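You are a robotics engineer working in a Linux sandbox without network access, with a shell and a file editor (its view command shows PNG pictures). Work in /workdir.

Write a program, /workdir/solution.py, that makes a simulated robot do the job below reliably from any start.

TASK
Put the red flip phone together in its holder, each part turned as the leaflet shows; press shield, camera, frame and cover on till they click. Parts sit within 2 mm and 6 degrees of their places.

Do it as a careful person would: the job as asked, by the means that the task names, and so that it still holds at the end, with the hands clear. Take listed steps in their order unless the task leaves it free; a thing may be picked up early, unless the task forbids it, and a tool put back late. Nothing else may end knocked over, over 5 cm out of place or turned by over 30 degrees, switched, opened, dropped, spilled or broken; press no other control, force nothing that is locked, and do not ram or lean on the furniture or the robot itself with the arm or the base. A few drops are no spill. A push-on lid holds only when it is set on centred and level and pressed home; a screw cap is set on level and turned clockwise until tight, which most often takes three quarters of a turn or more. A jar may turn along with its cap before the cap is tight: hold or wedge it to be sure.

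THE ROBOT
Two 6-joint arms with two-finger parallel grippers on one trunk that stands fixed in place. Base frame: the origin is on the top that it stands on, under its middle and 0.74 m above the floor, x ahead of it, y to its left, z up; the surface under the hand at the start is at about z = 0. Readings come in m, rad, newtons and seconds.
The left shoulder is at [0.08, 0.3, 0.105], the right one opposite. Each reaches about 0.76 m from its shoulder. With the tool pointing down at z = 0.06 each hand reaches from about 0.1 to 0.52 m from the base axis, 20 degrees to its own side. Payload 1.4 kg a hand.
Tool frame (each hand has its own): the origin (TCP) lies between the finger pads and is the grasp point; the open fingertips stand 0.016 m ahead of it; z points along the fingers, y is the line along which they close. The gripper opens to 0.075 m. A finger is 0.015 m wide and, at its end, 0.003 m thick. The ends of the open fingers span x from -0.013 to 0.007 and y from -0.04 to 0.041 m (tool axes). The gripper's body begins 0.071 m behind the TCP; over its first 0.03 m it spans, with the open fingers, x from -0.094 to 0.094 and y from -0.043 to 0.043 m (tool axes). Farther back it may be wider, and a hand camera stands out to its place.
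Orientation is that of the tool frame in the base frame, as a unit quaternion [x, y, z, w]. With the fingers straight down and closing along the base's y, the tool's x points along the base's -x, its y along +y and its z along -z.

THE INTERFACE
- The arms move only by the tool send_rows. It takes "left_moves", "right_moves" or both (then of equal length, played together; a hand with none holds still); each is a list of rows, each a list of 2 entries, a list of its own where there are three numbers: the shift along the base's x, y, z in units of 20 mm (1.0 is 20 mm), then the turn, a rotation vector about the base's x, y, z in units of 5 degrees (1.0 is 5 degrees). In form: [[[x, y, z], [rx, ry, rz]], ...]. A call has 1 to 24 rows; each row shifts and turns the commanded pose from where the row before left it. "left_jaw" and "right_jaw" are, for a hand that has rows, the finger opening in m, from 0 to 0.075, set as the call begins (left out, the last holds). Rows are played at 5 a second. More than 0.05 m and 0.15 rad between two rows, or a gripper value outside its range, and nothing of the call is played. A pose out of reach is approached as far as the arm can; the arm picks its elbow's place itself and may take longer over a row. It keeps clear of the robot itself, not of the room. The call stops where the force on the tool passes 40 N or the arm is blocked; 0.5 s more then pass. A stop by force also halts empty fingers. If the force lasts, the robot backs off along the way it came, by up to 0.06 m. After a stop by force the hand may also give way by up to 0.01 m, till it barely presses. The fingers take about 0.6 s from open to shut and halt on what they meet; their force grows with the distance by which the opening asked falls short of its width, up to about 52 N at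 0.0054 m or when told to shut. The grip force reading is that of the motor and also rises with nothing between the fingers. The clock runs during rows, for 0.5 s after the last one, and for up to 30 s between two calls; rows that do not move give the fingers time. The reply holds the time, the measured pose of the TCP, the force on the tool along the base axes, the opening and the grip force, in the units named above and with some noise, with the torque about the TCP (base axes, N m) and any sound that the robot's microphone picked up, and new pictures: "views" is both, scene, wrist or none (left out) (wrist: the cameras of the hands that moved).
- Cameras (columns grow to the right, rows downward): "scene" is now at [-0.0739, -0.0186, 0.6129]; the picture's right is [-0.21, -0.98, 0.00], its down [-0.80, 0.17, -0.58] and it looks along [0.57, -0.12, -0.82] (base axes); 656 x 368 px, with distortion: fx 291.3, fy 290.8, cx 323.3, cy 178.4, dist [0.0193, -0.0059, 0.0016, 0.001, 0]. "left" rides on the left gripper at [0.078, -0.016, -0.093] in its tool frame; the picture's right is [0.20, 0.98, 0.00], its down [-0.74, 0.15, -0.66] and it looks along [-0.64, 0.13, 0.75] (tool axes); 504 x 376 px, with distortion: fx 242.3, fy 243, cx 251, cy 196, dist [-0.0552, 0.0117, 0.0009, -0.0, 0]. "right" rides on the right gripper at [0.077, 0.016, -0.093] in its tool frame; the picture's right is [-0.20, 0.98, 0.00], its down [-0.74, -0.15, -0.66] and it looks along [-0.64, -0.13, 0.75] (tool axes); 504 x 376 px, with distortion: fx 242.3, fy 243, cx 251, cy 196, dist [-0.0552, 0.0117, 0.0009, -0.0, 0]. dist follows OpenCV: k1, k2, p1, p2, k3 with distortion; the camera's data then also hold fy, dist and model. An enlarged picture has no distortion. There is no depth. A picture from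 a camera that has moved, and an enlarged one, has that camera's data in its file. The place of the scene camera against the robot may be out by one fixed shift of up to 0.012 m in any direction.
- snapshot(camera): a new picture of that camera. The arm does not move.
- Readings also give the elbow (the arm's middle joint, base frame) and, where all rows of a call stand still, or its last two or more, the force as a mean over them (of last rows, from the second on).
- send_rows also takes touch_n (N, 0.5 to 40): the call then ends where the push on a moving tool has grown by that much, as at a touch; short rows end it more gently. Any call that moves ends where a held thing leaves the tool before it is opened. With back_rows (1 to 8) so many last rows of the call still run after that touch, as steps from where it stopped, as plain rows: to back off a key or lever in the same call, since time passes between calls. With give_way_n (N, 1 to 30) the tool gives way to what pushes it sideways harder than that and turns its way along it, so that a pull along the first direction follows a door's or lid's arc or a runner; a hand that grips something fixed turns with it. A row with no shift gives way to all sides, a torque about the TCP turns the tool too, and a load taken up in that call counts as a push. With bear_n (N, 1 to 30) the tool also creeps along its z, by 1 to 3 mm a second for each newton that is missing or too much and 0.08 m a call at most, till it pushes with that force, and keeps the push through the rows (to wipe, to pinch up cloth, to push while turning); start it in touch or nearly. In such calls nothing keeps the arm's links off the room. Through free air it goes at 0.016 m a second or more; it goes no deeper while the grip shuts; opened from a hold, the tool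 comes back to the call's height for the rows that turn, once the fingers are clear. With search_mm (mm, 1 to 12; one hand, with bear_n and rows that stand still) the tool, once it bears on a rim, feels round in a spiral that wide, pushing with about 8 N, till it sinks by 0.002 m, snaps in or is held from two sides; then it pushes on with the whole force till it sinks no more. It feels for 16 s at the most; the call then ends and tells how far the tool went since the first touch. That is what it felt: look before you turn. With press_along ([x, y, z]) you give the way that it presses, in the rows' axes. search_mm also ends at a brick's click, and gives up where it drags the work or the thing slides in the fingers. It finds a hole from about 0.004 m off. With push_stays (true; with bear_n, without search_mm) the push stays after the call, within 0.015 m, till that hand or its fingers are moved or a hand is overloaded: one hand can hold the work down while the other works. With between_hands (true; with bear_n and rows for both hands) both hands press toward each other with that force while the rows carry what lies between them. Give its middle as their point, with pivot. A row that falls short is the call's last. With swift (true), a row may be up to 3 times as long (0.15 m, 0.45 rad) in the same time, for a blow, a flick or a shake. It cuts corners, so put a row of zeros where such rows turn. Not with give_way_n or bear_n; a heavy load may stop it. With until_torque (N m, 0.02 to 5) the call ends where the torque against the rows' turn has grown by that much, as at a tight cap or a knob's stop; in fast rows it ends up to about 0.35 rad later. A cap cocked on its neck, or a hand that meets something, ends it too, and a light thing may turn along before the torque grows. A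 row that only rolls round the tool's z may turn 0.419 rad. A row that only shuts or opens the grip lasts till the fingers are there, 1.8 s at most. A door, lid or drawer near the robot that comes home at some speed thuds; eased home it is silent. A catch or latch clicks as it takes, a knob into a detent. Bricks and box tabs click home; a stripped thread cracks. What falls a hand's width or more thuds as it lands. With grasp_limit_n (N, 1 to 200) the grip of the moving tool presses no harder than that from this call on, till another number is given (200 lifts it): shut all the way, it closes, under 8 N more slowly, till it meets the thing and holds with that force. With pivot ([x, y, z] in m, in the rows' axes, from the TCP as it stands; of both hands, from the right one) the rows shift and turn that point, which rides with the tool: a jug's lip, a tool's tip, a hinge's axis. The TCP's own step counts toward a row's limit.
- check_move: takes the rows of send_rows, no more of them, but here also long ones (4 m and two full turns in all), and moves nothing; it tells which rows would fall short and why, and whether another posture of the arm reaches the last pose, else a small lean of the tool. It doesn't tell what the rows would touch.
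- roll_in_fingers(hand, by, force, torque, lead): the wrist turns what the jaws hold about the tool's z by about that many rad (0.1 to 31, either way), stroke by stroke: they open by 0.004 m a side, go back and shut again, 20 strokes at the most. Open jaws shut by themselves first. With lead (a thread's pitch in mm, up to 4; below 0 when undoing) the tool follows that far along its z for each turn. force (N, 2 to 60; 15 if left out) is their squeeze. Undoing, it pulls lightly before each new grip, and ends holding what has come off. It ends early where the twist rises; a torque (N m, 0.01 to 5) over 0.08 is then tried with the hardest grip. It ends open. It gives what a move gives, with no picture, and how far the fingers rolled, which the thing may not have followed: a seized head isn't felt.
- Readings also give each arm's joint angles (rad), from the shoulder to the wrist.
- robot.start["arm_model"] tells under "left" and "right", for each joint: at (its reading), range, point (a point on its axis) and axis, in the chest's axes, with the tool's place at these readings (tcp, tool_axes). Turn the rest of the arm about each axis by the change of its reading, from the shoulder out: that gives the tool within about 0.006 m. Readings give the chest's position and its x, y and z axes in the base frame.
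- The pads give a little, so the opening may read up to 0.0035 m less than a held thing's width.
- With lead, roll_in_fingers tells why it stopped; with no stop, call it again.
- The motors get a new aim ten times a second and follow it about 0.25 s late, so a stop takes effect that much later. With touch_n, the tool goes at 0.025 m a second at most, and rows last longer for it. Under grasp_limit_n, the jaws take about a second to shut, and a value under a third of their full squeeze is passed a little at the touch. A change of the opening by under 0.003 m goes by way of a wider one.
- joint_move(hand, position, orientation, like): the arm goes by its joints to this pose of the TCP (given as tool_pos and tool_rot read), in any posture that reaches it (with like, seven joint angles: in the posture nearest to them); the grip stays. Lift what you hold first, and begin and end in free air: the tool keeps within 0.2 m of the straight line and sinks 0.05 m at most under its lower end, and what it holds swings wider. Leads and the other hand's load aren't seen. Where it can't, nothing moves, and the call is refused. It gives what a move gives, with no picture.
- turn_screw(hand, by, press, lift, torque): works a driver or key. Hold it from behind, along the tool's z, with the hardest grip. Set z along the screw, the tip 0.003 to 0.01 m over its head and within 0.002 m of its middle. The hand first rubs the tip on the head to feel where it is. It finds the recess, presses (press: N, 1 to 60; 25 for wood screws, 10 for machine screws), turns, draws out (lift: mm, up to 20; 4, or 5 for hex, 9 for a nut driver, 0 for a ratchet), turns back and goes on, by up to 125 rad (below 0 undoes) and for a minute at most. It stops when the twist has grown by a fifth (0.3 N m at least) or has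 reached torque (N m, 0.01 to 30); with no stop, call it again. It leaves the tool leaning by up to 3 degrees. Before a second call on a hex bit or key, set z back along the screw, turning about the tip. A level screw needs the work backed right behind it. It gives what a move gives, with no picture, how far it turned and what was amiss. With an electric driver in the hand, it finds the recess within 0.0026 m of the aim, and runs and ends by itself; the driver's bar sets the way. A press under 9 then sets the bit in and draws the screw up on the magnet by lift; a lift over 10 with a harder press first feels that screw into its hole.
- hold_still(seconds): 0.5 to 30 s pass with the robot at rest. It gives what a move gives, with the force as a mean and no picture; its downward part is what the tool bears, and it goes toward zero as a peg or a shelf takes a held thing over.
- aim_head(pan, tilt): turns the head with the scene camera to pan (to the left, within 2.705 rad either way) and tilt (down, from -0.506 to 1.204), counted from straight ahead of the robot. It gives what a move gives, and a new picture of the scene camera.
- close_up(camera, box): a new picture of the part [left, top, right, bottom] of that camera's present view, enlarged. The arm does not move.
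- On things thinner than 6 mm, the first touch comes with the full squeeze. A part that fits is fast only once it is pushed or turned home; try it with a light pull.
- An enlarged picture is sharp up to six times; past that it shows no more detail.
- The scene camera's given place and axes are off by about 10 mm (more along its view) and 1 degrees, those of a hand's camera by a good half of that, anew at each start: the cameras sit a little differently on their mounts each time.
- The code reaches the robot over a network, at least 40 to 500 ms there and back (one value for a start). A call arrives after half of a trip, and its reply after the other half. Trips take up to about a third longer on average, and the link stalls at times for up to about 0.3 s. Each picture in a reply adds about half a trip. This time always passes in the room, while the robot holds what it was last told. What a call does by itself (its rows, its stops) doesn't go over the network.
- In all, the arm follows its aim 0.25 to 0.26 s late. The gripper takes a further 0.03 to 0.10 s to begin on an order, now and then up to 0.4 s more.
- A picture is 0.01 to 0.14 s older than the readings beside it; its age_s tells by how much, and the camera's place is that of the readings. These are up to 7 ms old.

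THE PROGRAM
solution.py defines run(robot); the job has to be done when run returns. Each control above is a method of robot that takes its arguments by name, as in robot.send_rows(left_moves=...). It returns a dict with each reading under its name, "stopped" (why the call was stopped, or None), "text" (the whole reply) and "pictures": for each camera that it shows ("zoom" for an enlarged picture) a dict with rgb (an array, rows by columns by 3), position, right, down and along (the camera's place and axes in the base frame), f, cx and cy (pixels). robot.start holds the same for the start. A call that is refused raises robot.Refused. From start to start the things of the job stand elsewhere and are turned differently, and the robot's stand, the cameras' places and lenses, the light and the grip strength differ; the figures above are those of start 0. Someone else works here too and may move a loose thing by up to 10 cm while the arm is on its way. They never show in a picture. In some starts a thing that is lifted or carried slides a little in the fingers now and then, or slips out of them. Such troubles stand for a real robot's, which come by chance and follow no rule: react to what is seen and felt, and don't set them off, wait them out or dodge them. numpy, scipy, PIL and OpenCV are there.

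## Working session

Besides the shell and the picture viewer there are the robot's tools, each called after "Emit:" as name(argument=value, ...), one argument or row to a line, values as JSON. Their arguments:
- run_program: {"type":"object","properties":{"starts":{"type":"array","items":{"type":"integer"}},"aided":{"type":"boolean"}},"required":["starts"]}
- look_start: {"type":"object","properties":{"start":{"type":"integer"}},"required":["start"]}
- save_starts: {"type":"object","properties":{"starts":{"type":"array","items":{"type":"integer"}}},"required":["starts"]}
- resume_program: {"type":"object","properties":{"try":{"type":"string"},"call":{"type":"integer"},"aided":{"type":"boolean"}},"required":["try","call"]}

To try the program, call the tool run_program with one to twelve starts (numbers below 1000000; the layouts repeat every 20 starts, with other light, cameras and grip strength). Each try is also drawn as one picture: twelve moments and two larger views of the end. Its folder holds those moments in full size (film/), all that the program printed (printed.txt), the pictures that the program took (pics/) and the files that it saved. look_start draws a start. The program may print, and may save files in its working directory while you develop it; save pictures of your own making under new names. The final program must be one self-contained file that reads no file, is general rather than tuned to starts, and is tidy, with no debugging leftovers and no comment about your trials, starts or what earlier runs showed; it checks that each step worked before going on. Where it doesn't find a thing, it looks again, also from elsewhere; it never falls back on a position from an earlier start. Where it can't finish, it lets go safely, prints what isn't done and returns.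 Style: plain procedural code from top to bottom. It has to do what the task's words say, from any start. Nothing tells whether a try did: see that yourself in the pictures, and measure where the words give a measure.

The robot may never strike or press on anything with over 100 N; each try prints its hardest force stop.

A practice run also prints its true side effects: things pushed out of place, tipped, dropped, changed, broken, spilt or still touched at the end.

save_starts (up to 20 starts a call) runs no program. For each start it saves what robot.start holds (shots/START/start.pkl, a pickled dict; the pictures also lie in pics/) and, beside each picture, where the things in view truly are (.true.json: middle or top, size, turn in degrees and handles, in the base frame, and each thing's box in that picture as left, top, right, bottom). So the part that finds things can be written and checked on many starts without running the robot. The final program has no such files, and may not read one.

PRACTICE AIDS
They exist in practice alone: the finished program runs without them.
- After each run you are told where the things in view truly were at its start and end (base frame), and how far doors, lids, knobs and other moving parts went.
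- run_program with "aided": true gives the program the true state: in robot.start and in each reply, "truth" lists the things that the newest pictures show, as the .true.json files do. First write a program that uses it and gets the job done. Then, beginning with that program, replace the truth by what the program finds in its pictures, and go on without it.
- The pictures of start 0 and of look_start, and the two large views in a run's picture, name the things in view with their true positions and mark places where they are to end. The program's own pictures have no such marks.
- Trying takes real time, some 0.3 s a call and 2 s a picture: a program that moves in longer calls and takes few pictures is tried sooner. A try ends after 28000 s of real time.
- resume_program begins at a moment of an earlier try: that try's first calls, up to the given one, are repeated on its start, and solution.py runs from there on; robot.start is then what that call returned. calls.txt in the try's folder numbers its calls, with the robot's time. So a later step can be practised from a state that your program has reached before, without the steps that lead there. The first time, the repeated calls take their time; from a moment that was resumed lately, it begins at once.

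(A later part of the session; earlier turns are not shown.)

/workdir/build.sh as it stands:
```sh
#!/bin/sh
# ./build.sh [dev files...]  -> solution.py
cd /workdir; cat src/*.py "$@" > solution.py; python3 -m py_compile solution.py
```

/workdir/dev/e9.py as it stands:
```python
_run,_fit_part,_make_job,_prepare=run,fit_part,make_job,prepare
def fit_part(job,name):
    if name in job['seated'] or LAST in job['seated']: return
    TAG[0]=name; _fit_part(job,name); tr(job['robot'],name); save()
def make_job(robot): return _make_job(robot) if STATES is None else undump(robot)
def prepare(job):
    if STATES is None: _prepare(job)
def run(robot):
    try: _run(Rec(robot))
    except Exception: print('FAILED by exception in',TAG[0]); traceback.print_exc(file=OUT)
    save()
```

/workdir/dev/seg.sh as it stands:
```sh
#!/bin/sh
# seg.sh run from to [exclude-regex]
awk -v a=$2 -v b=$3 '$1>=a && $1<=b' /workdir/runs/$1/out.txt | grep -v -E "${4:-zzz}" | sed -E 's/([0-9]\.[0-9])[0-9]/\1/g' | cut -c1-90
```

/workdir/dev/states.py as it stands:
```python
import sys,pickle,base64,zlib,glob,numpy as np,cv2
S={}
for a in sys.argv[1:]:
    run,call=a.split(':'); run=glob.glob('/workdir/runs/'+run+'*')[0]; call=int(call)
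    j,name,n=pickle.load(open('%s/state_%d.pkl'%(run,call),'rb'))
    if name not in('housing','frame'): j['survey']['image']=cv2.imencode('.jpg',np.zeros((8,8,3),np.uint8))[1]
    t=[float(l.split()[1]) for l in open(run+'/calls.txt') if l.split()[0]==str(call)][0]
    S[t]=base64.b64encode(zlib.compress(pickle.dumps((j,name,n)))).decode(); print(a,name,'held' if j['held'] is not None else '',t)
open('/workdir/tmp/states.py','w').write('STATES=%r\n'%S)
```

```bash
cd /workdir; cat src/50_arm.py src/60_look.py; cat dev/rec.py
```

```text
# ---------------------------------------------------------------- moving an arm
# Hand axes: origin between the fingertips' corners on the camera's side, x away from the camera,
# y along the jaws, z up the fingers.

TIPS = pose(2, 0, 16, pitch=180)
JOINTS = [0, 1, 3, 4, 5, 6]
STILL = np.zeros(6)
BRISK, GENTLE = 0.09, 0.05  # rad a row for the fastest joint
TOUCH = 6  # an upward force over this many N is more than the joints' friction
MOST_SKEW = 9  # degrees by which the hand may be turned from where it is read
WRIST = 3  # this joint's command runs far ahead of its reading, so it cannot use all its range


class Mishap(Exception):
    """A step has not worked and has to be begun anew."""


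def make_arm(robot, name):
    model = robot.start["arm_model"][name]
    chest = np.array(robot.start["chest position"])
    tool = pose(*1000 * (chest + model["tcp"]))
    tool[:3, :3] = Rotation.from_matrix(np.transpose(model["tool_axes"])).as_matrix()
    axes = np.array(model["axis"])[JOINTS]
    arm = {"robot": robot, "name": name, "side": 1 if name == "left" else -1, "lens": robot.start["pictures"][name],
           "points": 1000 * (chest + np.array(model["point"])[JOINTS]), "at": np.array(model["at"])[JOINTS],
           "axes": axes / np.linalg.norm(axes, axis=1, keepdims=True), "range": np.array(model["range"])[JOINTS],
           "home": tool @ TIPS, "skew": np.eye(3), "sounds": []}
    arm["range"][WRIST] *= 0.93
    take_readings(arm, robot.start)
    arm["eye"] = inv(arm["hand"]) @ as_view(arm["lens"])["camera"]
    return arm


def take_readings(arm, reply):
    """The hand's pose is the one read, turned by the skew that the pictures have shown."""
    name = arm["name"]
    tool = pose(*1000 * np.array(reply[name + "_tool_pos"]))
    tool[:3, :3] = Rotation.from_quat(reply[name + "_tool_rot"]).as_matrix()
    arm["hand"] = turned(tool @ TIPS, arm["skew"])
    arm["opening"] = 1000 * reply[name + "_grip_width"]
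    arm["push"], arm["squeeze"] = reply[name + "_ft_force"][2], reply[name + "_finger_force"]


def forward(arm, angles):
    """The hand's pose at these joint angles, and its slopes by them."""
    T, points, axes = np.eye(4), [], []
    for point, axis, angle in zip(arm["points"], arm["axes"], angles - arm["at"]):
        points.append(apply(T, point))
        axes.append(T[:3, :3] @ axis)
        joint = from_twist(np.r_[0, 0, 0, axis * angle])
        joint[:3, 3] = point - apply(joint, point)
        T = T @ joint
    T = turned(T @ arm["home"], arm["skew"])
    return T, np.c_[np.cross(axes, T[:3, 3] - points), axes].T


def bearing(arm, T):
    x, y = T[:2, 3] - arm["points"][0, :2]
    return np.degrees(np.arctan2(y, x))


def joints_for(arm, goal):
    """Joint angles for a hand pose, and by how many degrees they keep clear of their limits."""
    swing = bearing(arm, goal)
    angles = np.radians([-arm["side"] * swing, 25, 80, 70, 90, -arm["side"] * wrap(swing - yaw_of(goal))])
    for _ in range(30):
        T, slopes = forward(arm, angles)
        change = np.linalg.lstsq(slopes, step_between(T, goal), rcond=None)[0]
        angles = angles + change / max(1.0, np.abs(change).max() / 0.4)
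        if np.abs(change).max() < 1e-4:
            return angles, np.degrees(np.minimum(angles - arm["range"][:, 0], arm["range"][:, 1] - angles).min())
    return angles, -90.0


def within_reach(arm, goal):
    """The pose with the fingers leaned outward just enough for the wrist."""
    across = pose(yaw=bearing(arm, goal))[:3, 1]
    for lean in range(50):
        leaned = turned(goal, Rotation.from_rotvec(-np.radians(lean) * across).as_matrix())
        if joints_for(arm, leaned)[1] > 3:
            return leaned
    raise Mishap("a place is out of reach")


def send(arm, steps, opening=None, **options):
    """Plays steps of the fingertips (shift and rotation vector, base axes), one a row."""
    rows, hand = [], arm["hand"]
    for step in steps:
        after = shifted(turned(hand, Rotation.from_rotvec(step[3:]).as_matrix()), step[:3])
        row = step_between(*[turned(T, arm["skew"].T) @ inv(TIPS) for T in (hand, after)])
        rows.append([(row[:3] / 20).round(6).tolist(), (np.degrees(row[3:]) / 5).round(6).tolist()])
        hand = after
    if opening is not None:
        options[arm["name"] + "_jaw"] = float(np.clip(opening, 0, 75)) / 1000
    for first in range(0, len(rows), 24):
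        reply = arm["robot"].send_rows(**{arm["name"] + "_moves": rows[first:first + 24]}, **options)
        take_readings(arm, reply)
        arm["sounds"] += re.findall("snap|click|pop", reply.get("heard") or "")
        if "out of reach" in reply["text"]:
            arm["range"][WRIST, 1] = max(arm["range"][WRIST, 1] - 0.03, 1.3)
            raise Mishap("the arm fell short")
        if reply["stopped"]:
            raise Mishap(reply["stopped"])


def clicked(arm):
    """Whether more latches were heard to take than to pop open."""
    return len(arm["sounds"]) > 2 * arm["sounds"].count("pop")


def straight(step, pace=20):
    """A step cut into rows of at most so many mm."""
    count = int(max(np.linalg.norm(step[:3]) / pace, np.linalg.norm(step[3:]) / 0.1)) + 1
    return [np.asarray(step, float) / count] * count


def upward(height):
    return np.array([0, 0, height, 0, 0, 0], float)


def travel(arm, goal, pace=BRISK, **options):
    """Swings the hand to a pose in free air, turning the wrist the way its range allows."""
    goal = within_reach(arm, goal)
    for _ in range(3):
        start, end = joints_for(arm, arm["hand"])[0], joints_for(arm, goal)[0]
        path = [forward(arm, angles)[0] for angles in np.linspace(start, end, int(np.abs(end - start).max() / pace) + 2)]
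        for T, height in zip(path, np.linspace(arm["hand"][2, 3], goal[2, 3], len(path))):
            T[2, 3] = height
        send(arm, [row for A, B in zip(path, path[1:]) for row in straight(step_between(A, B), 45)] + [STILL], **options)
        left = step_between(arm["hand"], goal)
        if np.linalg.norm(left[:3]) < 12 and np.linalg.norm(left[3:]) < 0.1:
            return
    raise Mishap("the arm did not get to its goal")


def settle(arm, step):
    """Makes a step by way of a point 14 mm over its end, so that every joint's slack lies the same way."""
    rock = np.r_[0, 0, 0, apply(pose(yaw=bearing(arm, arm["hand"])), [0.035, 0, -0.03])]
    lift = np.clip(step[2] + 14, 0, 11)
    send(arm, [upward(lift), *straight(step + upward(14 - lift) + rock), STILL, -rock, STILL,
               *map(upward, (-6, -3.5, -1.5, -1, -1, -1))])


def correct(arm, error):
    """Makes good an error; a small one only in part, as some of it is chance. In touch it pushes no harder."""
    size = np.abs(np.r_[error[:3], 2 * np.degrees(error[3:])])
    step = error * np.interp(size, [2, 6], [0.45, 1])
    if arm["push"] > TOUCH:
        step[2] = max(step[2], (arm["push"] - TOUCH) / 3)
    settle(arm, step)


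def rise(arm, height):
    """Lifts the fingertips to a height, gently at first, and leans them if the wrist needs it."""
    way = height - arm["hand"][2, 3]
    if way > 3:
        rest = step_between(arm["hand"], within_reach(arm, shifted(arm["hand"], (0, 0, way + 3)))) - upward(min(way, 10))
        send(arm, straight(upward(min(way, 10)), 4) + straight(rest, 12) + [STILL])


def bear_down(arm, force, depth):
    """Goes down, by so many mm at most, till the hand pushes with this force or something clicks.

    Gives how far it went.
    """
    gone, sounds = 0.0, len(arm["sounds"])
    while gone < depth and arm["push"] < force and len(arm["sounds"]) == sounds:
        way = np.clip((force - arm["push"]) / 4, 1.2, 4)
        send(arm, straight(upward(-way), 1.5) + [STILL])
        gone += way
    return gone


def ease_off(arm):
    for _ in range(8):
        if arm["push"] > TOUCH:
            send(arm, straight(upward(1 + (arm["push"] - TOUCH) / 2), 1.5))


# ---------------------------------------------------------------- looking


def close_up(robot, camera, lens, directions):
    """An enlarged view that takes in these directions (x/z and y/z in the camera's axes)."""
    square = np.minimum(np.sum(directions ** 2, 1, keepdims=True), 2)
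    uv = lens["f"] * directions * (1 + lens["dist"][0] * square + lens["dist"][1] * square ** 2)
    size = np.array(lens["rgb"].shape[1::-1])
    low = np.clip(uv.min(0) + [lens["cx"], lens["cy"]], 0, size - 40)
    high = np.clip(uv.max(0) + [lens["cx"], lens["cy"]], low + 40, size)
    return as_view(robot.close_up(camera=camera, box=[int(v) for v in (*low, *high)])["pictures"]["zoom"])


def photograph(arm, points, margin):
    """A hand camera's view of these points and of a margin round them."""
    camera = arm["hand"] @ arm["eye"]
    points = apply(inv(camera), points)
    points = np.vstack([points + [x, y, 0] for x in (-margin, margin) for y in (-margin, margin)])
    view = close_up(arm["robot"], arm["name"], arm["lens"], points[:, :2] / np.maximum(points[:, 2:], 1))
    return dict(view, camera=camera)


def look(arm, thing, guess, margin):
    """A hand camera's view of a thing, with the fingers masked."""
    view = photograph(arm, apply(guess, thing["corners"]), margin)
    for side in (1, -1):
        for sections in zip(FINGER, FINGER[1:]):
            hull = [[x, side * (arm["opening"] / 2 + y), z]
                    for z, x0, x1, thickness in sections for x in (x0, x1) for y in (0.5, thickness)]
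            hide(view, apply(inv(arm["eye"]), hull), 0.3)
    return view


def level(arm, T):
    """Takes a thing just seen as level, which corrects the hand's skew. Gives the thing's new pose."""
    skew = (Rotation.from_rotvec(np.cross(T[:3, 2], [0, 0, 1])) * Rotation.from_matrix(arm["skew"])).as_rotvec()
    skew = Rotation.from_rotvec(skew / max(1, np.degrees(np.linalg.norm(skew)) / MOST_SKEW)).as_matrix()
    relative = inv(arm["hand"]) @ T
    arm["skew"], arm["hand"] = skew, turned(arm["hand"], skew @ arm["skew"].T)
    return arm["hand"] @ relative


def along_sight(arm, T, point, normal):
    """A pose slid along the hand camera's line of sight into a plane. A small thing's size hardly tells its distance."""
    ray = T[:3, 3] - (arm["hand"] @ arm["eye"])[:3, 3]
    return shifted(T, ray * ((point - T[:3, 3]) @ normal) / (ray @ normal))


def parking(arm, x=270, y=360, yaw=0):
    return pose(x, arm["side"] * y, 115, arm["side"] * yaw)


def see_fingertips(arm, guess, reach):
    """Seeks both open fingertips within so many mm of a guess. Gives their pose and the share of edges that agree."""
    edges = mirrored(moved(fingertip_shape(), pose(y=37.5)), 1)
    views, hits, results = [], [], []
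    for side in (1, -1):
        tip = make_thing((0, 0, 0), [moved(edges[side * edges[:, 1] > 0], pose(y=-37.5 * side))])
        views.append(photograph(arm, [apply(guess, [0, 37.5 * side, 0])], reach + 6))
        hits.append([T[:3, 3] for _, T in search(views[-1], tip, guess @ pose(y=37.5 * side), reach, [0], 0.25, 4)])
    eye = views[0]["camera"][:3, 3]
    for a in hits[0]:
        for b in hits[1]:
            shift = eye + ((a + b) / 2 - eye) * 75 / np.linalg.norm(a - b) - guess[:3, 3]
            results.append(fit(views, make_thing((0, 0, 0), [edges]), shifted(guess, shift), spread(3, 3, 0.05, 1), 1)[:2])
    return max(results, key=lambda result: result[1])


def find_fingertips(arm):
    """Measures where the camera truly sits against the open fingertips.

    What lies behind them can mislead, so they are looked at in several places, till three results agree.
    """
    nominal, found = pose(-0.8, 0, 1.7, pitch=-35) @ pose(yaw=180), np.zeros((0, 6))
    for x, y, yaw in ((300, 300, -40), (250, 300, -80), (220, 250, -50), (300, 300, -100), (350, 250, -60),
                      (300, 200, 0), (220, 200, 40), (240, 150, -20), (200, 400, -60)):
        travel(arm, parking(arm, x, y, yaw), opening=75)
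        T, _ = see_fingertips(arm, arm["hand"] @ nominal @ pose(3), 24)
        T, share = see_fingertips(arm, T, 8)
        note("tips", share, inv(arm["hand"] @ nominal) @ T)
        if share > 0.65:
            found = np.vstack([found, to_twist(inv(arm["hand"] @ nominal) @ T)])
            for result in found:
                alike = found[np.linalg.norm((found - result)[:, :3], axis=1) < 0.35]
                if len(alike) >= 3:
                    arm["eye"] = nominal @ inv(nominal @ from_twist(np.median(alike, 0))) @ arm["eye"]
                    return
    raise Mishap(f"the {arm['name']} camera does not find its fingertips")


def survey(robot):
    """One sharp view of the whole work place, stitched from enlarged pictures of the scene camera."""
    lens = robot.aim_head(pan=0.0, tilt=1.0)["pictures"]["scene"]
    whole = dict(as_view(lens), image=np.zeros((720, 1900, 3), np.float32), hidden=np.zeros((720, 1900), np.uint8),
                 f=1100.0, centre=np.array([950.0, 290.0]))
    for left in (0, 633, 1266):
        for top in (0, 358):
            corners = np.array([[left + u, top + v] for u in (-3, 637) for v in (-3, 365)])
            tile = close_up(robot, "scene", lens, (corners - whole["centre"]) / whole["f"])
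            scale = whole["f"] / tile["f"]
            warp = np.c_[scale * np.eye(2), whole["centre"] - scale * tile["centre"]]
            cv2.warpAffine(tile["image"], warp, (1900, 720), whole["image"], cv2.INTER_LINEAR, cv2.BORDER_TRANSPARENT)
    return whole


def spot(view, thing, height):
    """The likeliest (score, pose) pairs for a thing in the survey, the best first."""
    longest = max(thing["size"])
    cell = np.clip(longest / 45, 0.9, 3)
    turns = np.arange(0, 360, np.clip(round(300 / longest), 2, 10))
    found = [hit for y in (-375, -225, -75, 75, 225, 375)
             for hit in search(view, thing, pose(300, y, height), (240, 78), turns, cell)]
    closer = [turn + half for turn in (-3, -1.5, 0, 1.5, 3) for half in (0, 180)]
    return sorted((search(view, thing, T, 6, closer, max(cell / 2, 0.7))[0] for _, T in found), key=lambda hit: -hit[0])


def laden(rest, parts, origin=np.eye(4)):
    """A rest with parts at their poses on it as one thing, with its axes at a pose on the rest."""
    thing = piled(SHAPES[rest], [(SHAPES[name], T) for name, T in parts.items()])
    return dict(thing, edges=moved(thing["edges"], inv(origin)), boxes=thing["boxes"] - np.tile(origin[:3, 3], 2))


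def without(view, thing, T):
    """The view with a thing at pose T masked."""
    view = dict(view, hidden=view["hidden"].copy())
    hide(view, apply(inv(view["camera"]) @ T, thing["corners"]), 0.6)
    return view


def sight(view, thing, guess, turns):
    """Fits a thing whose pose is only roughly known."""
    cell = np.clip(max(thing["size"]) / 60, 0.6, 1.8)
    hits = [search(view, thing, shifted(guess, (0, 0, z)), 45, turns, cell)[0] for z in (-21, -14, -7, 0, 7, 14)]
    return max((fit([view], thing, T, spread(10, 10, 4, 5), 3.5 * cell) for _, T in hits), key=lambda result: result[1])


def track(views, thing, guess, deviation, turns=(-2, 0, 2)):
    """Fits a thing whose pose is known to a few mm."""
    cell = np.clip(max(thing["size"]) / 80, 0.4, 1.2)
    found = search(views[-1], thing, guess, 10, turns, cell)[0][1]
    results = [fit(views, thing, T, deviation, reach * cell) for T, reach in ((guess, 2), (found, 2), (found, 5))]
    return results[np.argmax([result[1] for result in results] + np.array([0.04, 0, 0]))]


# ======== development only
import pickle, time, traceback, builtins
np.set_printoptions(precision=2,suppress=True,linewidth=200)
LOG=[]; TAG=['']; FITS=[]; NZ=[0]; OUT=open('out.txt','w',buffering=1); BASE=[0]
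def print(*a):
    builtins.print(BASE[0]+len(LOG),'PRINT',*a,file=OUT); builtins.print(' '.join(map(str,a))[:90])
class Rec:
    def __init__(s,r): s.r=r; s.start=r.start; s.Refused=r.Refused; s.last=r.start; s.truth={t['name']:t for t in r.start.get('truth',[])}
    def __getattr__(s,name):
        def f(**k):
            r=getattr(s.r,name)(**k)
            if 'left_tool_pos' in r: s.last=r
            for t in r.get('truth',[]): s.truth[t['name']]=t
            d={a:b for a,b in r.items() if a!='pictures'}
            if 'zoom' in r.get('pictures',{}): r['pictures']['zoom']['n']=NZ[0]; NZ[0]+=1
            d['pictures']={c:{a:b for a,b in p.items() if a!='rgb'} for c,p in r.get('pictures',{}).items()}
            d['call']=name; d['args']=k; d['tag']=TAG[0]; LOG.append(d)
            ex=[l for l in r['text'].split('\n') if not l.startswith(('left_','right_','chest','head','clock','pictures')) and 'joints allow' not in l and 'of its own' not in l]
            if ex and name!='check_move': builtins.print(BASE[0]+len(LOG),'   !',name,ex,file=OUT)
            return r
        return f
_as_view=as_view
def as_view(p): return dict(_as_view(p),n=p.get('n',-1))
_fit=fit; THINGS={}
def fit(views,thing,guess,deviation,reach=2.0):
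    r=_fit(views,thing,guess,deviation,reach)
    key=(len(LOG),thing['size'])
    f=dict(call=BASE[0]+len(LOG),key=key,tag=TAG[0],views=[dict(n=v['n'],camera=v['camera'],hidden=cv2.imencode('.png',v['hidden'])[1]) for v in views],thing=dict(thing,edges=thing['edges'].astype(np.float32)),guess=guess,dev=deviation,reach=reach,T=r[0],share=r[1],info=r[2])
    if FITS and FITS[-1]['key']==key:
        if r[1]>FITS[-1]['share']: FITS[-1]=f
    else: FITS.append(f)
    return r
_survey=survey; NS=[0]
def survey(robot):
    v=_survey(robot); cv2.imwrite('survey%d.jpg'%NS[0],v['image'][:,:,::-1].astype(np.uint8),[1,96]); pickle.dump({k:x for k,x in v.items() if k not in('image','hidden')},open('survey%d.pkl'%NS[0],'wb')); NS[0]+=1; return v
def six(T):
    t=to_twist(T) if np.ndim(T)==2 else T
    return '[%.2f %.2f %.2f | %.2f %.2f %.2f]'%(*t[:3],*np.degrees(t[3:]))
def save(): pickle.dump(LOG,open('log.pkl','wb')); pickle.dump(FITS,open('fits.pkl','wb'))
def note(what,v,e,extra=None,arm=None):
    builtins.print(BASE[0]+len(LOG),what,'%.2f'%v,six(e),*(['%.2f'%extra] if extra is not None else []),*(['Fz%.0f s%.2f'%(arm["push"],FITS[-1]['share'] if FITS else 0)] if arm else []),file=OUT)
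LONG={'housing':'flip phone housing','key mat':'key mat','board':'circuit board','sim':'sim card','ringer':'ringer','battery':'flat battery','shield':'shield can','camera':'camera module','frame':'middle frame','cover':'battery cover'}
def tr(robot,name):
    t=robot.truth.get(LONG[name]); builtins.print(BASE[0]+len(LOG),'== done',name,'wall %d'%(time.time()-T0),'cpu %d'%time.process_time(),'sim',robot.last.get('clock'),*([t['centre'],t['yaw'],t['tilt'],t['foot_top_z']] if t else []),file=OUT)
T0=time.time()
def dump(job,name):
    j=dict(job,robot=None,arms=[dict(a,robot=None) for a in job['arms']],arm=job['arm']['name']); 
    j['survey']=dict(j['survey'],image=cv2.imencode('.jpg',j['survey']['image'].astype(np.uint8))[1],hidden=None)
    for a in j['arms']: a['lens']=dict(a['lens'],rgb=a['lens']['rgb'].shape)
    pickle.dump((j,name,BASE[0]+len(LOG)),open('state_%d.pkl'%(BASE[0]+len(LOG)),'wb'))
def undump(robot):
    import base64,zlib
    r=robot.r.hold_still(seconds=0.5); blob=zlib.decompress(base64.b64decode(STATES[min(STATES,key=lambda t:abs(t+1-r['clock']))]))
    j,name,BASE[0]=pickle.loads(blob); j['robot']=robot
    if LAST=='same': globals()['LAST']=name
    im=cv2.imdecode(j['survey']['image'],1); j['survey'].update(image=im.astype(np.float32),hidden=np.zeros(im.shape[:2],np.uint8))
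    for a in j['arms']:
        a['robot']=robot; take_readings(a,r); a['lens']['rgb']=np.zeros(a['lens']['rgb'],np.uint8)
    j['arm']=j['arms'][j['arm']=='right']; BASE[0]+=1
    return j
_advance=advance
def advance(job,name):
    dump(job,name); _advance(job,name)
STATES=None; LAST=None
```

```bash
cd /workdir; sed -i "s/if name not in('housing','frame')/if name not in('housing','frame','board')/" dev/states.py
sed -i "s/    j\['arm'\]=j\['arms'\]\[j\['arm'\]=='right'\]; BASE\[0\]+=1/    j['arm']=j['arms'][j['arm']=='right']; BASE[0]+=1; j.setdefault('drags',0)/" dev/rec.py
grep -n "drags" dev/rec.py
for s in 228 226 212 218; do ls runs/044_start$s/state_* | sed 's/.*state_//;s/.pkl//' | sort -n | tr '\n' ' '; echo; done
cd dev; sh seg.sh 044_start228 165 225 | cut -c1-150
```

```text
59:    j['arm']=j['arms'][j['arm']=='right']; BASE[0]+=1; j.setdefault('drags',0)
44 63 77 83 94 99 112 117 130 153 159 171 176 192 210 230 249 270 292 309 335 340 358 385 391 412 429 435 449 508 549 590 628 640 670 712 731 744 749 782 845 866 880 894 900 934 957 973 992 1006 1033 1046 1079 1085 1097 1102 1113 1118 1134 1166 1172 1182 1187 1203 1208 
44 79 84 95 110 116 130 135 164 169 192 221 227 243 248 266 279 297 314 327 339 361 373 385 397 409 429 452 458 513 542 584 590 604 609 622 627 636 653 716 
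44 67 70 87 98 104 114 119 136 148 159 164 175 204 210 220 225 243 261 281 297 302 327 357 363 378 383 405 419 425 436 459 480 494 501 556 568 595 618 624 644 664 696 708 731 737 751 756 767 771 774 811 826 884 907 931 937 947 952 957 962 967 972 977 982 987 992 997 1002 1007 1012 1017 1022 1027 1032 1037 1042 
50 72 84 90 103 108 121 129 142 147 189 211 234 240 252 257 276 292 310 328 347 364 391 408 425 443 459 481 499 526 558 568 606 612 626 631 644 649 660 672 697 743 
166 pick -2.3 [0.1 -1.8 0.7 | 0.4 -0.3 -0.0] Fz1 s0.8
168 pick -2.3 [-0.9 -1.0 0.2 | 0.0 -0.2 0.4] Fz2 s0.8
169 shut 45.4 [-4.3 1.1 -3.0 | -0.2 -3.7 -0.3] -0.5 Fz4 s0.8
171 raw 0.7 [-4.2 0.0 -3.8 | -2.5 -3.7 -0.1] 45.4
172 DROP 0.7 [359.5 130.2 61.4 | -0.4 -0.6 -13.3]
174 PRINT board: dropped
178 alone 0.9 [363.3 146.5 4.4 | -9.5 0.4 4.4]
179 closer 0.8 [363.3 146.7 4.1 | -9.3 0.2 4.4]
179 grasp left 0.0 [-4.0 0.0 -3.2 | 0.0 -4.6 0.0]
180 pick 11.0 [4.0 15.2 -41.2 | -9.0 0.5 17.3] Fz0 s0.8
182 pick 11.0 [1.3 0.0 -0.1 | -1.1 -0.0 0.1] Fz2 s0.7
182 pick -2.3 [1.3 0.0 -13.4 | -1.1 -0.0 0.1] Fz2 s0.7
184 pick -2.3 [1.8 0.1 -4.5 | 0.4 -0.7 -0.1] Fz10 s0.7
186 pick -2.3 [0.3 0.3 -4.4 | 0.2 -0.3 -0.1] Fz10 s0.7
189 shut 41.0 [-2.1 -3.0 1.6 | -0.4 -4.6 0.4] -0.0 Fz2 s0.7
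189 PRINT board: the fingers have not shut on the board
194 alone 0.9 [361.5 147.8 4.6 | -9.6 0.4 3.0]
195 closer 0.8 [362.1 147.6 4.2 | -9.6 0.0 3.0]
195 grasp left 1.0 [-4.0 0.0 -4.4 | 0.0 -4.3 0.0]
196 pick 11.0 [1.6 -0.6 -44.3 | -9.0 -0.4 -1.2] Fz-1 s0.8
198 pick 11.0 [1.0 -1.9 -0.8 | -0.9 -0.0 -0.5] Fz3 s0.8
198 pick -3.5 [1.0 -1.9 -15.3 | -0.9 -0.0 -0.5] Fz3 s0.8
200 pick -3.5 [2.7 -1.9 -3.8 | -0.4 -0.1 -0.0] Fz14 s0.6
202 pick -3.5 [-0.1 -0.9 -4.1 | 0.0 -0.2 -0.1] Fz4 s0.6
204 pick -3.5 [1.1 -0.9 -4.0 | -0.0 -0.3 0.0] Fz13 s0.7
207 shut 40.8 [-5.7 2.8 1.0 | 0.2 -4.0 0.0] -0.0 Fz3 s0.7
207 PRINT board: the fingers have not shut on the board
212 alone 0.9 [362.8 148.8 4.5 | -9.6 0.7 -1.8]
213 closer 0.8 [362.9 148.5 4.2 | -9.5 0.4 -2.0]
213 grasp left 2.0 [-50.5 0.0 -3.2 | 0.0 -4.3 0.0]
214 pick 11.0 [-45.1 2.6 -43.8 | -9.1 0.2 -5.2] Fz0 s0.8
216 pick 11.0 [-0.0 -3.0 -0.7 | -0.7 -0.2 -0.3] Fz3 s0.6
218 pick 11.0 [-0.5 -1.1 0.0 | -0.6 0.0 0.1] Fz2 s0.6
218 pick -2.3 [-0.5 -1.1 -13.2 | -0.6 0.0 0.1] Fz2 s0.6
220 pick -2.3 [2.4 -1.6 -3.6 | 0.5 -0.6 -0.0] Fz14 s0.5
222 pick -2.3 [-0.3 -0.3 -4.1 | 0.3 -0.4 -0.2] Fz7 s0.5
```

```bash
cd /workdir; python3 dev/states.py 044_start228:210 044_start226:279 044_start212:261 044_start218:292 044_start215:339 044_start216:357 044_start217:280; ./build.sh dev/rec.py tmp/states.py dev/e9.py tmp/last.py; grep -n "^STATES\|^LAST" solution.py | cut -c1-60
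```

```text
044_start228:210 board  338.1
044_start226:279 board  430.1
044_start212:261 board  473.9
044_start218:292 board  485.8
044_start215:339 board  618.2
044_start216:357 board  570.2
044_start217:280 board  520.9
1663:STATES=None; LAST=None
1664:STATES={338.1: 'eJzMuQVYXE2zLjoE90BwD5CgIbjDEIK7u/vgDO4
1676:LAST='same'
```

Emit:
resume_program(
  try="044_start228",
  call=210,
)

```text
start 228: the program ran to its end; ended at 872 s after 310 calls; force stops 0; side effects: none; picture: runs/045_start228/film.png
truly, at the start (base frame, m): flip phone housing middle [0.224, -0.007, 0.007], turned -28.0 degrees; key mat middle [0.226, 0.202, 0.015], turned -123.0 degrees; circuit board middle [0.269, 0.269, 0.015], turned -123.0 degrees; sim card middle [0.409, -0.127, 0.013], turned -110.0 degrees; ringer middle [0.392, -0.173, 0.015], turned -110.0 degrees; flat battery middle [0.372, -0.229, 0.016], turned -110.0 degrees; shield can middle [0.441, -0.039, 0.014], turned -110.0 degrees; camera module middle [0.424, -0.084, 0.016], turned -110.0 degrees; middle frame middle [0.258, -0.23, 0.005], turned 63.0 degrees; battery cover middle [0.315, 0.34, 0.015], turned -123.0 degrees; wide parts rest middle [0.269, 0.269, 0.007], turned -123.0 degrees; narrow parts rest middle [0.405, -0.137, 0.007], turned -110.0 degrees; leaflet middle [0.615, 0.11, 0.133], turned -89.0 degrees; case hood middle [0.41, 0.615, 0.04], turned -90.0 degrees
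truly, at the end (base frame, m): flip phone housing middle [0.373, 0.08, 0.017], turned -90.0 degrees; circuit board middle [0.371, 0.08, 0.024], turned -90.0 degrees; sim card middle [0.409, -0.127, 0.013], turned -110.0 degrees; ringer middle [0.392, -0.173, 0.015], turned -110.0 degrees; flat battery middle [0.372, -0.229, 0.016], turned -110.0 degrees; shield can middle [0.441, -0.039, 0.014], turned -110.0 degrees; camera module middle [0.424, -0.084, 0.016], turned -110.0 degrees; middle frame middle [0.258, -0.23, 0.005], turned 63.0 degrees; battery cover middle [0.315, 0.34, 0.015], turned -123.0 degrees; wide parts rest middle [0.269, 0.269, 0.007], turned -123.0 degrees; narrow parts rest middle [0.405, -0.137, 0.007], turned -110.0 degrees; case hood middle [0.41, 0.615, 0.04], turned -90.0 degrees; leaflet middle [0.615, 0.11, 0.133], turned -89.0 degrees; usb board middle [0.46, 0.725, 0.02], turned -90.0 degrees; board rest middle [0.46, 0.725, 0.007], turned -90.0 degrees
board: the fingers have not shut on the board
board: stopped in row 15 (left hand): the held thing left the tool; the commanded pose is 
board: the fingers have not shut on the board
board: the fingers have not shut on the board
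board: stopped in row 6 (left hand): the held thing left the tool; the commanded pose is n
board: the fingers have not shut on the board
board: the fingers have not shut on the board
board: the fingers have not shut on the board
board: the fingers have not shut on the board
board: the fingers have not shut on the board
board: the fingers have not shut on the board
board: the fingers have not shut on the board
board: the fingers have not shut on the board
board: stopped in row 11 (left hand): the held thing left the tool; the commanded pose is 
Not fitted: shield, camera, sim, frame, ringer, battery, cover
```

```bash
cd /workdir; grep -v "pick\|   !\|alone" runs/045_start228/out.txt | cut -c1-130 | head -90
```

```text
213 on rest 0.92 [0.00 -0.00 -0.00 | -0.00 -0.00 0.00] 0.02
214 closer 0.88 [363.19 148.27 4.29 | -9.69 0.46 -2.08]
214 grasp left 0.00 [-4.00 0.00 -3.20 | 0.00 -4.28 0.00]
226 shut 41.00 [-3.59 -4.76 1.18 | -1.56 -4.27 0.16] 0.07 Fz1 s0.69
226 PRINT board: the fingers have not shut on the board
231 on rest 0.90 [-0.00 -0.00 0.00 | -0.00 -0.00 -0.00] 0.04
232 closer 0.87 [362.96 144.31 4.69 | -10.62 0.57 -0.17]
232 grasp left 1.00 [-4.00 0.00 -4.40 | 0.00 -4.55 0.00]
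244 PRINT board: stopped in row 15 (left hand): the held thing left the tool; the commanded pose is now the measured one
249 on rest 0.85 [0.00 0.00 -0.00 | -0.00 -0.00 0.01] 0.06
250 closer 0.85 [365.96 138.64 5.98 | -12.32 1.37 0.15]
250 grasp left 2.00 [-50.50 0.00 -3.20 | 0.00 -5.38 0.00]
262 shut 41.30 [-48.00 -3.73 5.57 | -0.62 -5.60 0.31] 0.84 Fz-2 s0.59
262 PRINT board: the fingers have not shut on the board
267 on rest 0.86 [0.00 0.00 0.00 | -0.00 -0.00 0.00] 0.06
268 closer 0.85 [366.45 138.60 5.97 | -12.28 1.34 0.20]
268 grasp left 3.00 [-50.50 0.00 -4.40 | 0.00 -5.35 0.00]
280 shut 40.60 [-49.52 -3.08 4.85 | -0.15 -5.48 0.29] 0.02 Fz-3 s0.57
280 PRINT board: the fingers have not shut on the board
285 on rest 0.84 [0.00 0.00 0.00 | 0.00 -0.00 -0.00] 0.08
286 closer 0.87 [366.73 138.46 5.97 | -12.14 1.22 0.10]
286 grasp left 4.00 [35.50 0.00 -3.20 | 0.00 -5.22 0.00]
299 shut 45.40 [33.47 -2.28 0.31 | -0.13 -4.82 0.47] -0.47 Fz4 s0.82
300 PRINT board: stopped in row 6 (left hand): the held thing left the tool; the commanded pose is now the measured one
306 closer 0.84 [367.61 142.71 6.49 | -10.96 1.62 4.35]
306 room 0.16 [387.28 141.27 0.00 | 0.00 0.00 0.56]
306 drag 0.00 [0.00 25.00 0.00 | 0.00 0.00 0.00]
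315 dragged 0.71 [-37.76 6.06 0.94 | -6.27 -1.07 1.12] Fz2 s0.71
319 closer 0.88 [365.69 154.06 3.53 | -8.37 0.20 4.13]
319 grasp left 0.00 [-4.00 0.00 -3.20 | 0.00 -4.50 0.00]
331 shut 40.80 [-5.78 3.69 1.01 | 0.96 -3.96 -0.02] -0.33 Fz-0 s0.72
331 PRINT board: the fingers have not shut on the board
337 closer 0.88 [364.95 157.57 2.76 | -4.79 0.48 5.72]
337 grasp left 1.00 [-4.00 0.00 -4.40 | 0.00 -4.72 0.00]
348 shut 41.80 [-4.22 -3.11 2.42 | -0.43 -4.60 -0.45] 0.01 Fz2 s0.75
348 PRINT board: the fingers have not shut on the board
354 closer 0.89 [364.74 157.80 2.53 | -4.85 0.44 5.82]
354 room 0.16 [387.47 142.04 0.00 | 0.00 0.00 1.85]
354 drag 0.00 [0.00 0.00 0.00 | 0.00 0.00 0.00]
363 dragged 0.71 [-38.20 -0.02 0.70 | -3.11 -0.86 0.18] Fz8 s0.71
367 closer 0.89 [365.64 159.47 2.16 | -4.76 0.42 6.16]
367 grasp left 0.00 [-4.00 0.00 -3.20 | 0.00 -4.67 0.00]
378 shut 40.30 [-2.59 -2.77 2.91 | -1.25 -4.53 0.31] 0.62 Fz-1 s0.73
378 PRINT board: the fingers have not shut on the board
384 closer 0.89 [364.22 157.21 2.35 | -5.04 0.61 6.57]
384 grasp left 1.00 [-4.00 0.00 -4.40 | 0.00 -4.89 0.00]
395 shut 42.00 [-4.00 -3.39 2.58 | -1.18 -4.83 -0.20] 0.42 Fz3 s0.74
395 PRINT board: the fingers have not shut on the board
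401 closer 0.89 [364.67 157.10 2.56 | -5.11 0.47 6.62]
401 room 0.16 [387.62 141.66 0.00 | 0.00 0.00 2.66]
401 drag 0.00 [0.00 0.00 0.00 | 0.00 0.00 -0.00]
410 dragged 0.65 [-38.57 -0.53 0.96 | -4.56 -0.20 0.06] Fz9 s0.65
414 closer 0.87 [365.23 157.82 2.19 | -4.91 0.41 6.95]
414 grasp left 0.00 [-4.00 0.00 -3.20 | 0.00 -4.70 0.00]
424 shut 40.60 [-3.25 -3.31 2.71 | -1.27 -4.75 0.25] 0.52 Fz1 s0.70
424 PRINT board: the fingers have not shut on the board
430 closer 0.84 [362.31 156.29 2.61 | -5.59 0.25 13.35]
430 grasp left 1.00 [-4.00 0.00 -4.40 | 0.00 -4.90 0.00]
442 shut 42.00 [-3.81 -4.19 3.28 | -1.69 -4.47 0.42] 1.43 Fz3 s0.75
442 PRINT board: the fingers have not shut on the board
448 closer 0.88 [361.99 156.55 2.45 | -5.25 0.27 13.46]
448 grasp left 2.00 [-50.50 0.00 -3.20 | 0.00 -4.88 0.00]
461 shut 40.80 [-48.72 -5.57 6.01 | -1.04 -4.46 0.40] 0.82 Fz2 s0.68
461 PRINT board: the fingers have not shut on the board
467 closer 0.86 [363.50 158.29 2.19 | -4.93 0.10 13.62]
467 grasp left 3.00 [-50.50 0.00 -4.40 | 0.00 -4.69 0.00]
479 shut 40.80 [-49.38 -3.95 6.69 | -0.87 -4.71 0.17] 1.02 Fz0 s0.69
479 PRINT board: the fingers have not shut on the board
485 closer 0.86 [363.21 158.35 2.15 | -4.94 0.15 13.54]
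485 grasp left 4.00 [35.50 0.00 -3.20 | 0.00 -4.73 0.00]
495 shut 45.40 [34.60 -0.57 0.41 | -0.03 -3.96 -0.19] 0.01 Fz1 s0.86
497 raw 0.75 [35.59 0.50 2.13 | -2.78 12.95 -1.61] 45.10
499 raw 0.85 [35.46 0.43 2.59 | -2.39 13.71 -1.28] 45.10
500 set 3.21 [2.61 -2.63 26.56 | -4.72 -11.77 0.63] 3.73 Fz-2 s0.95
502 raw 0.90 [35.42 0.36 2.73 | -2.57 13.47 -1.46] 45.10
503 set 3.09 [-0.14 -2.58 12.54 | -3.11 -5.43 -0.41] 2.85 Fz1 s0.98
505 raw 0.87 [35.37 0.46 1.35 | -3.14 9.30 -1.91] 45.10
506 set 3.69 [-1.90 -0.68 4.70 | -2.36 -0.97 -0.04] 1.94 Fz1 s0.97
508 raw 0.86 [35.32 0.48 1.45 | -2.38 9.08 -1.79] 45.10
509 set 3.23 [-0.08 -0.64 14.86 | -2.98 -2.09 -0.35] 0.94 Fz0 s0.96
510 PRINT board: stopped in row 11 (left hand): the held thing left the tool; the commanded pose is now the measured one
519 result 0.78 [0.48 0.43 -0.25 | -0.17 0.02 0.32] 0.71
519 == done board wall 861 cpu 53 sim 868.5
520 PRINT Not fitted: shield, camera, sim, frame, ringer, battery, cover
```

```bash
cd /workdir/dev; cat x19.py; python3 x19.py 045 400 228:305 228:315 228:318 228:336 228:353 228:377
```

```text
from lib import *
# x19.py run size start:call ...   pictures at calls
def picfile(run,call):
    L=pickle.load(open(run+'/log.pkl','rb'))
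    fs=sorted(glob.glob(run+'/pics/*zoom.png'),key=lambda f:int(os.path.basename(f).split('_')[0]))
    while 'zoom' not in L[call-1]['pictures']: call-=1
    return fs[L[call-1]['pictures']['zoom']['n']]
if __name__=='__main__':
  ims=[]; w=int(sys.argv[2])
  for a in sys.argv[3:]:
    s,c=a.split(':'); run=rundir(sys.argv[1]+'_start'+s)
    if c.endswith('+'): c=[int(l.split()[0]) for l in open(run+'/out.txt') if l.split()[1:2]==['alone'] and int(l.split()[0])>int(c.rstrip('+'))][c.count('+')-1]
    im=cv2.imread(picfile(run,int(c)))[:,:,::-1]; k=w/max(im.shape[:2]); im=cv2.resize(im,None,fx=k,fy=k,interpolation=cv2.INTER_AREA); cv2.putText(im,'%s:%s'%(s,c),(3,12),0,0.45,(255,255,0)); ims.append(im)
  sheet(ims,'/workdir/tmp/a.png',1600)Traceback (most recent call last):
  File "/workdir/dev/x19.py", line 13, in <module>
    im=cv2.imread(picfile(run,int(c)))[:,:,::-1]; k=w/max(im.shape[:2]); im=cv2.resize(im,None,fx=k,fy=k,interpolation=cv2.INTER_AREA); cv2.putText(im,'%s:%s'%(s,c),(3,12),0,0.45,(255,255,0)); ims.append(im)
                  ~~~~~~~^^^^^^^^^^^^
  File "/workdir/dev/x19.py", line 6, in picfile
    while 'zoom' not in L[call-1]['pictures']: call-=1
                        ~^^^^^^^^
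IndexError: list index out of range
```

View /workdir/tmp/a.png

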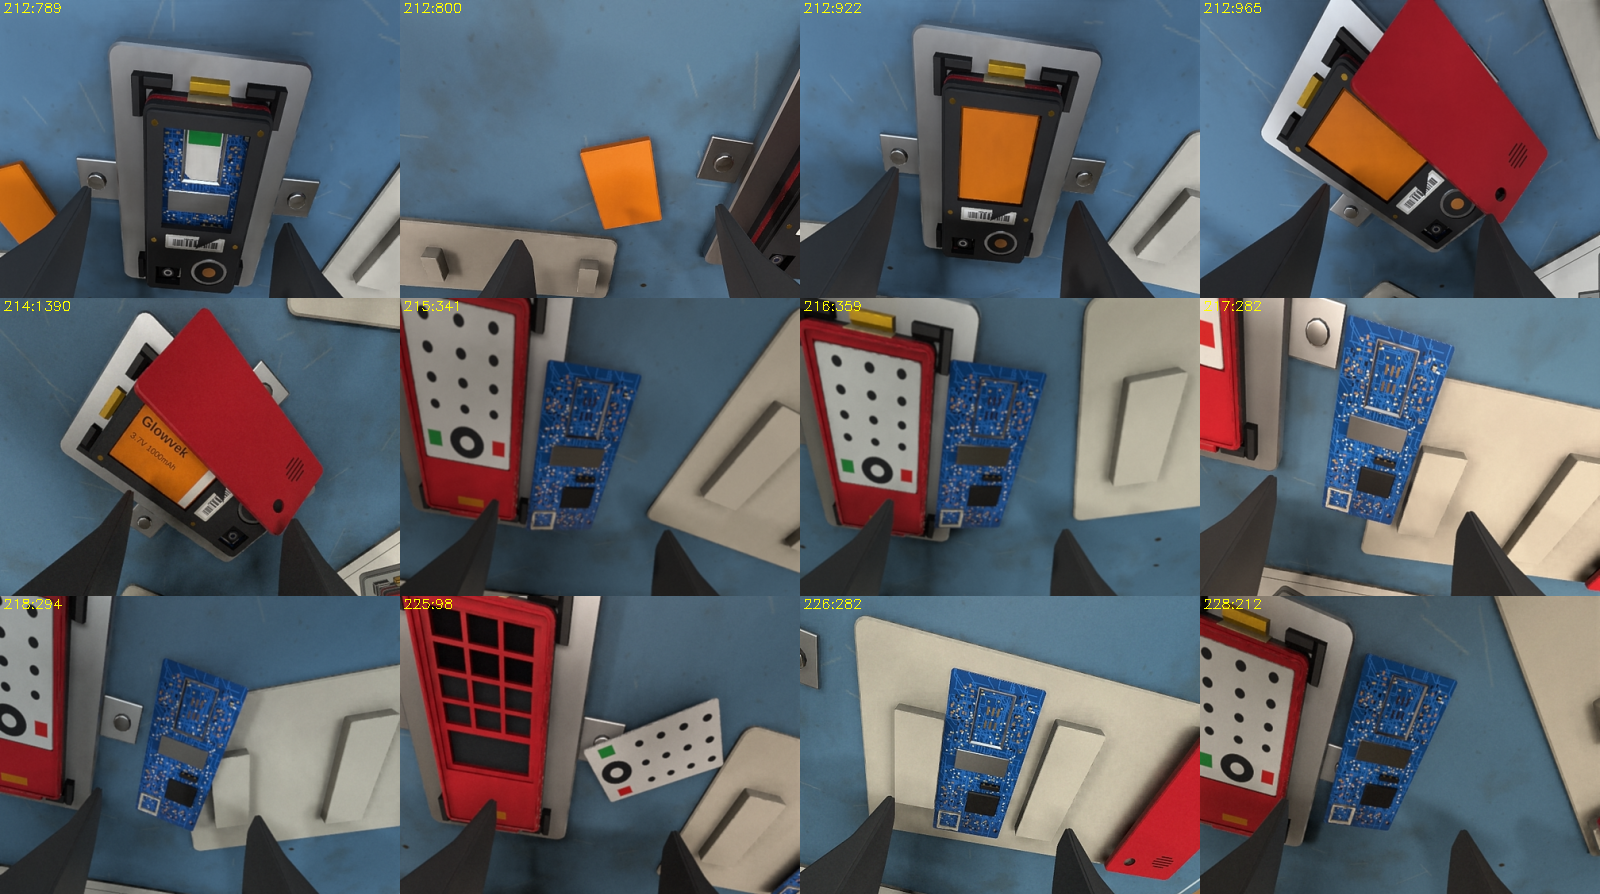

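```bash
cd /workdir/dev; python3 x19.py 045 400 228:$((305-211)) 228:$((315-211)) 228:$((318-211)) 228:$((336-211)) 228:$((347-211)) 228:$((353-211)) 228:$((377-211)) 228:$((447-211)); sed -n '/^306 room/,/^319 closer/p;/^367 grasp/,/^378 shut/p' ../runs/045_start228/out.txt | cut -c1-140
```

```text
306 room 0.16 [387.28 141.27 0.00 | 0.00 0.00 0.56]
306 drag 0.00 [0.00 25.00 0.00 | 0.00 0.00 0.00]
307 pick 11.00 [-37.46 -0.57 -40.60 | -10.80 1.60 4.81] Fz1 s0.84
309 pick 11.00 [-0.47 -4.17 -1.36 | -1.97 0.80 0.10] Fz3 s0.61
311 pick 11.00 [0.56 -1.63 -0.06 | -0.63 0.56 -0.12] Fz3 s0.62
311 pick 2.00 [0.56 -1.63 -9.06 | -0.63 0.56 -0.12] Fz3 s0.62
313 pick 2.00 [-0.01 -0.05 0.28 | -0.62 0.41 0.05] Fz2 s0.64
315 dragged 0.71 [-37.76 6.06 0.94 | -6.27 -1.07 1.12] Fz2 s0.71
318 alone 0.92 [365.82 154.28 3.88 | -8.20 0.41 4.19]
319 closer 0.88 [365.69 154.06 3.53 | -8.37 0.20 4.13]
367 grasp left 0.00 [-4.00 0.00 -3.20 | 0.00 -4.67 0.00]
368 pick 11.00 [1.18 3.13 -45.18 | -3.99 -0.79 -0.31] Fz1 s0.89
370 pick 11.00 [0.13 -0.53 -1.54 | -0.68 -0.51 0.06] Fz2 s0.80
370 pick -2.30 [0.13 -0.53 -14.84 | -0.68 -0.51 0.06] Fz2 s0.80
372 pick -2.30 [0.96 -0.92 -4.69 | 0.25 -0.47 -0.11] Fz12 s0.72
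374 pick -2.30 [0.16 -0.48 -4.75 | 0.35 -0.18 0.06] Fz9 s0.73
378 shut 40.30 [-2.59 -2.77 2.91 | -1.25 -4.53 0.31] 0.62 Fz-1 s0.73
```

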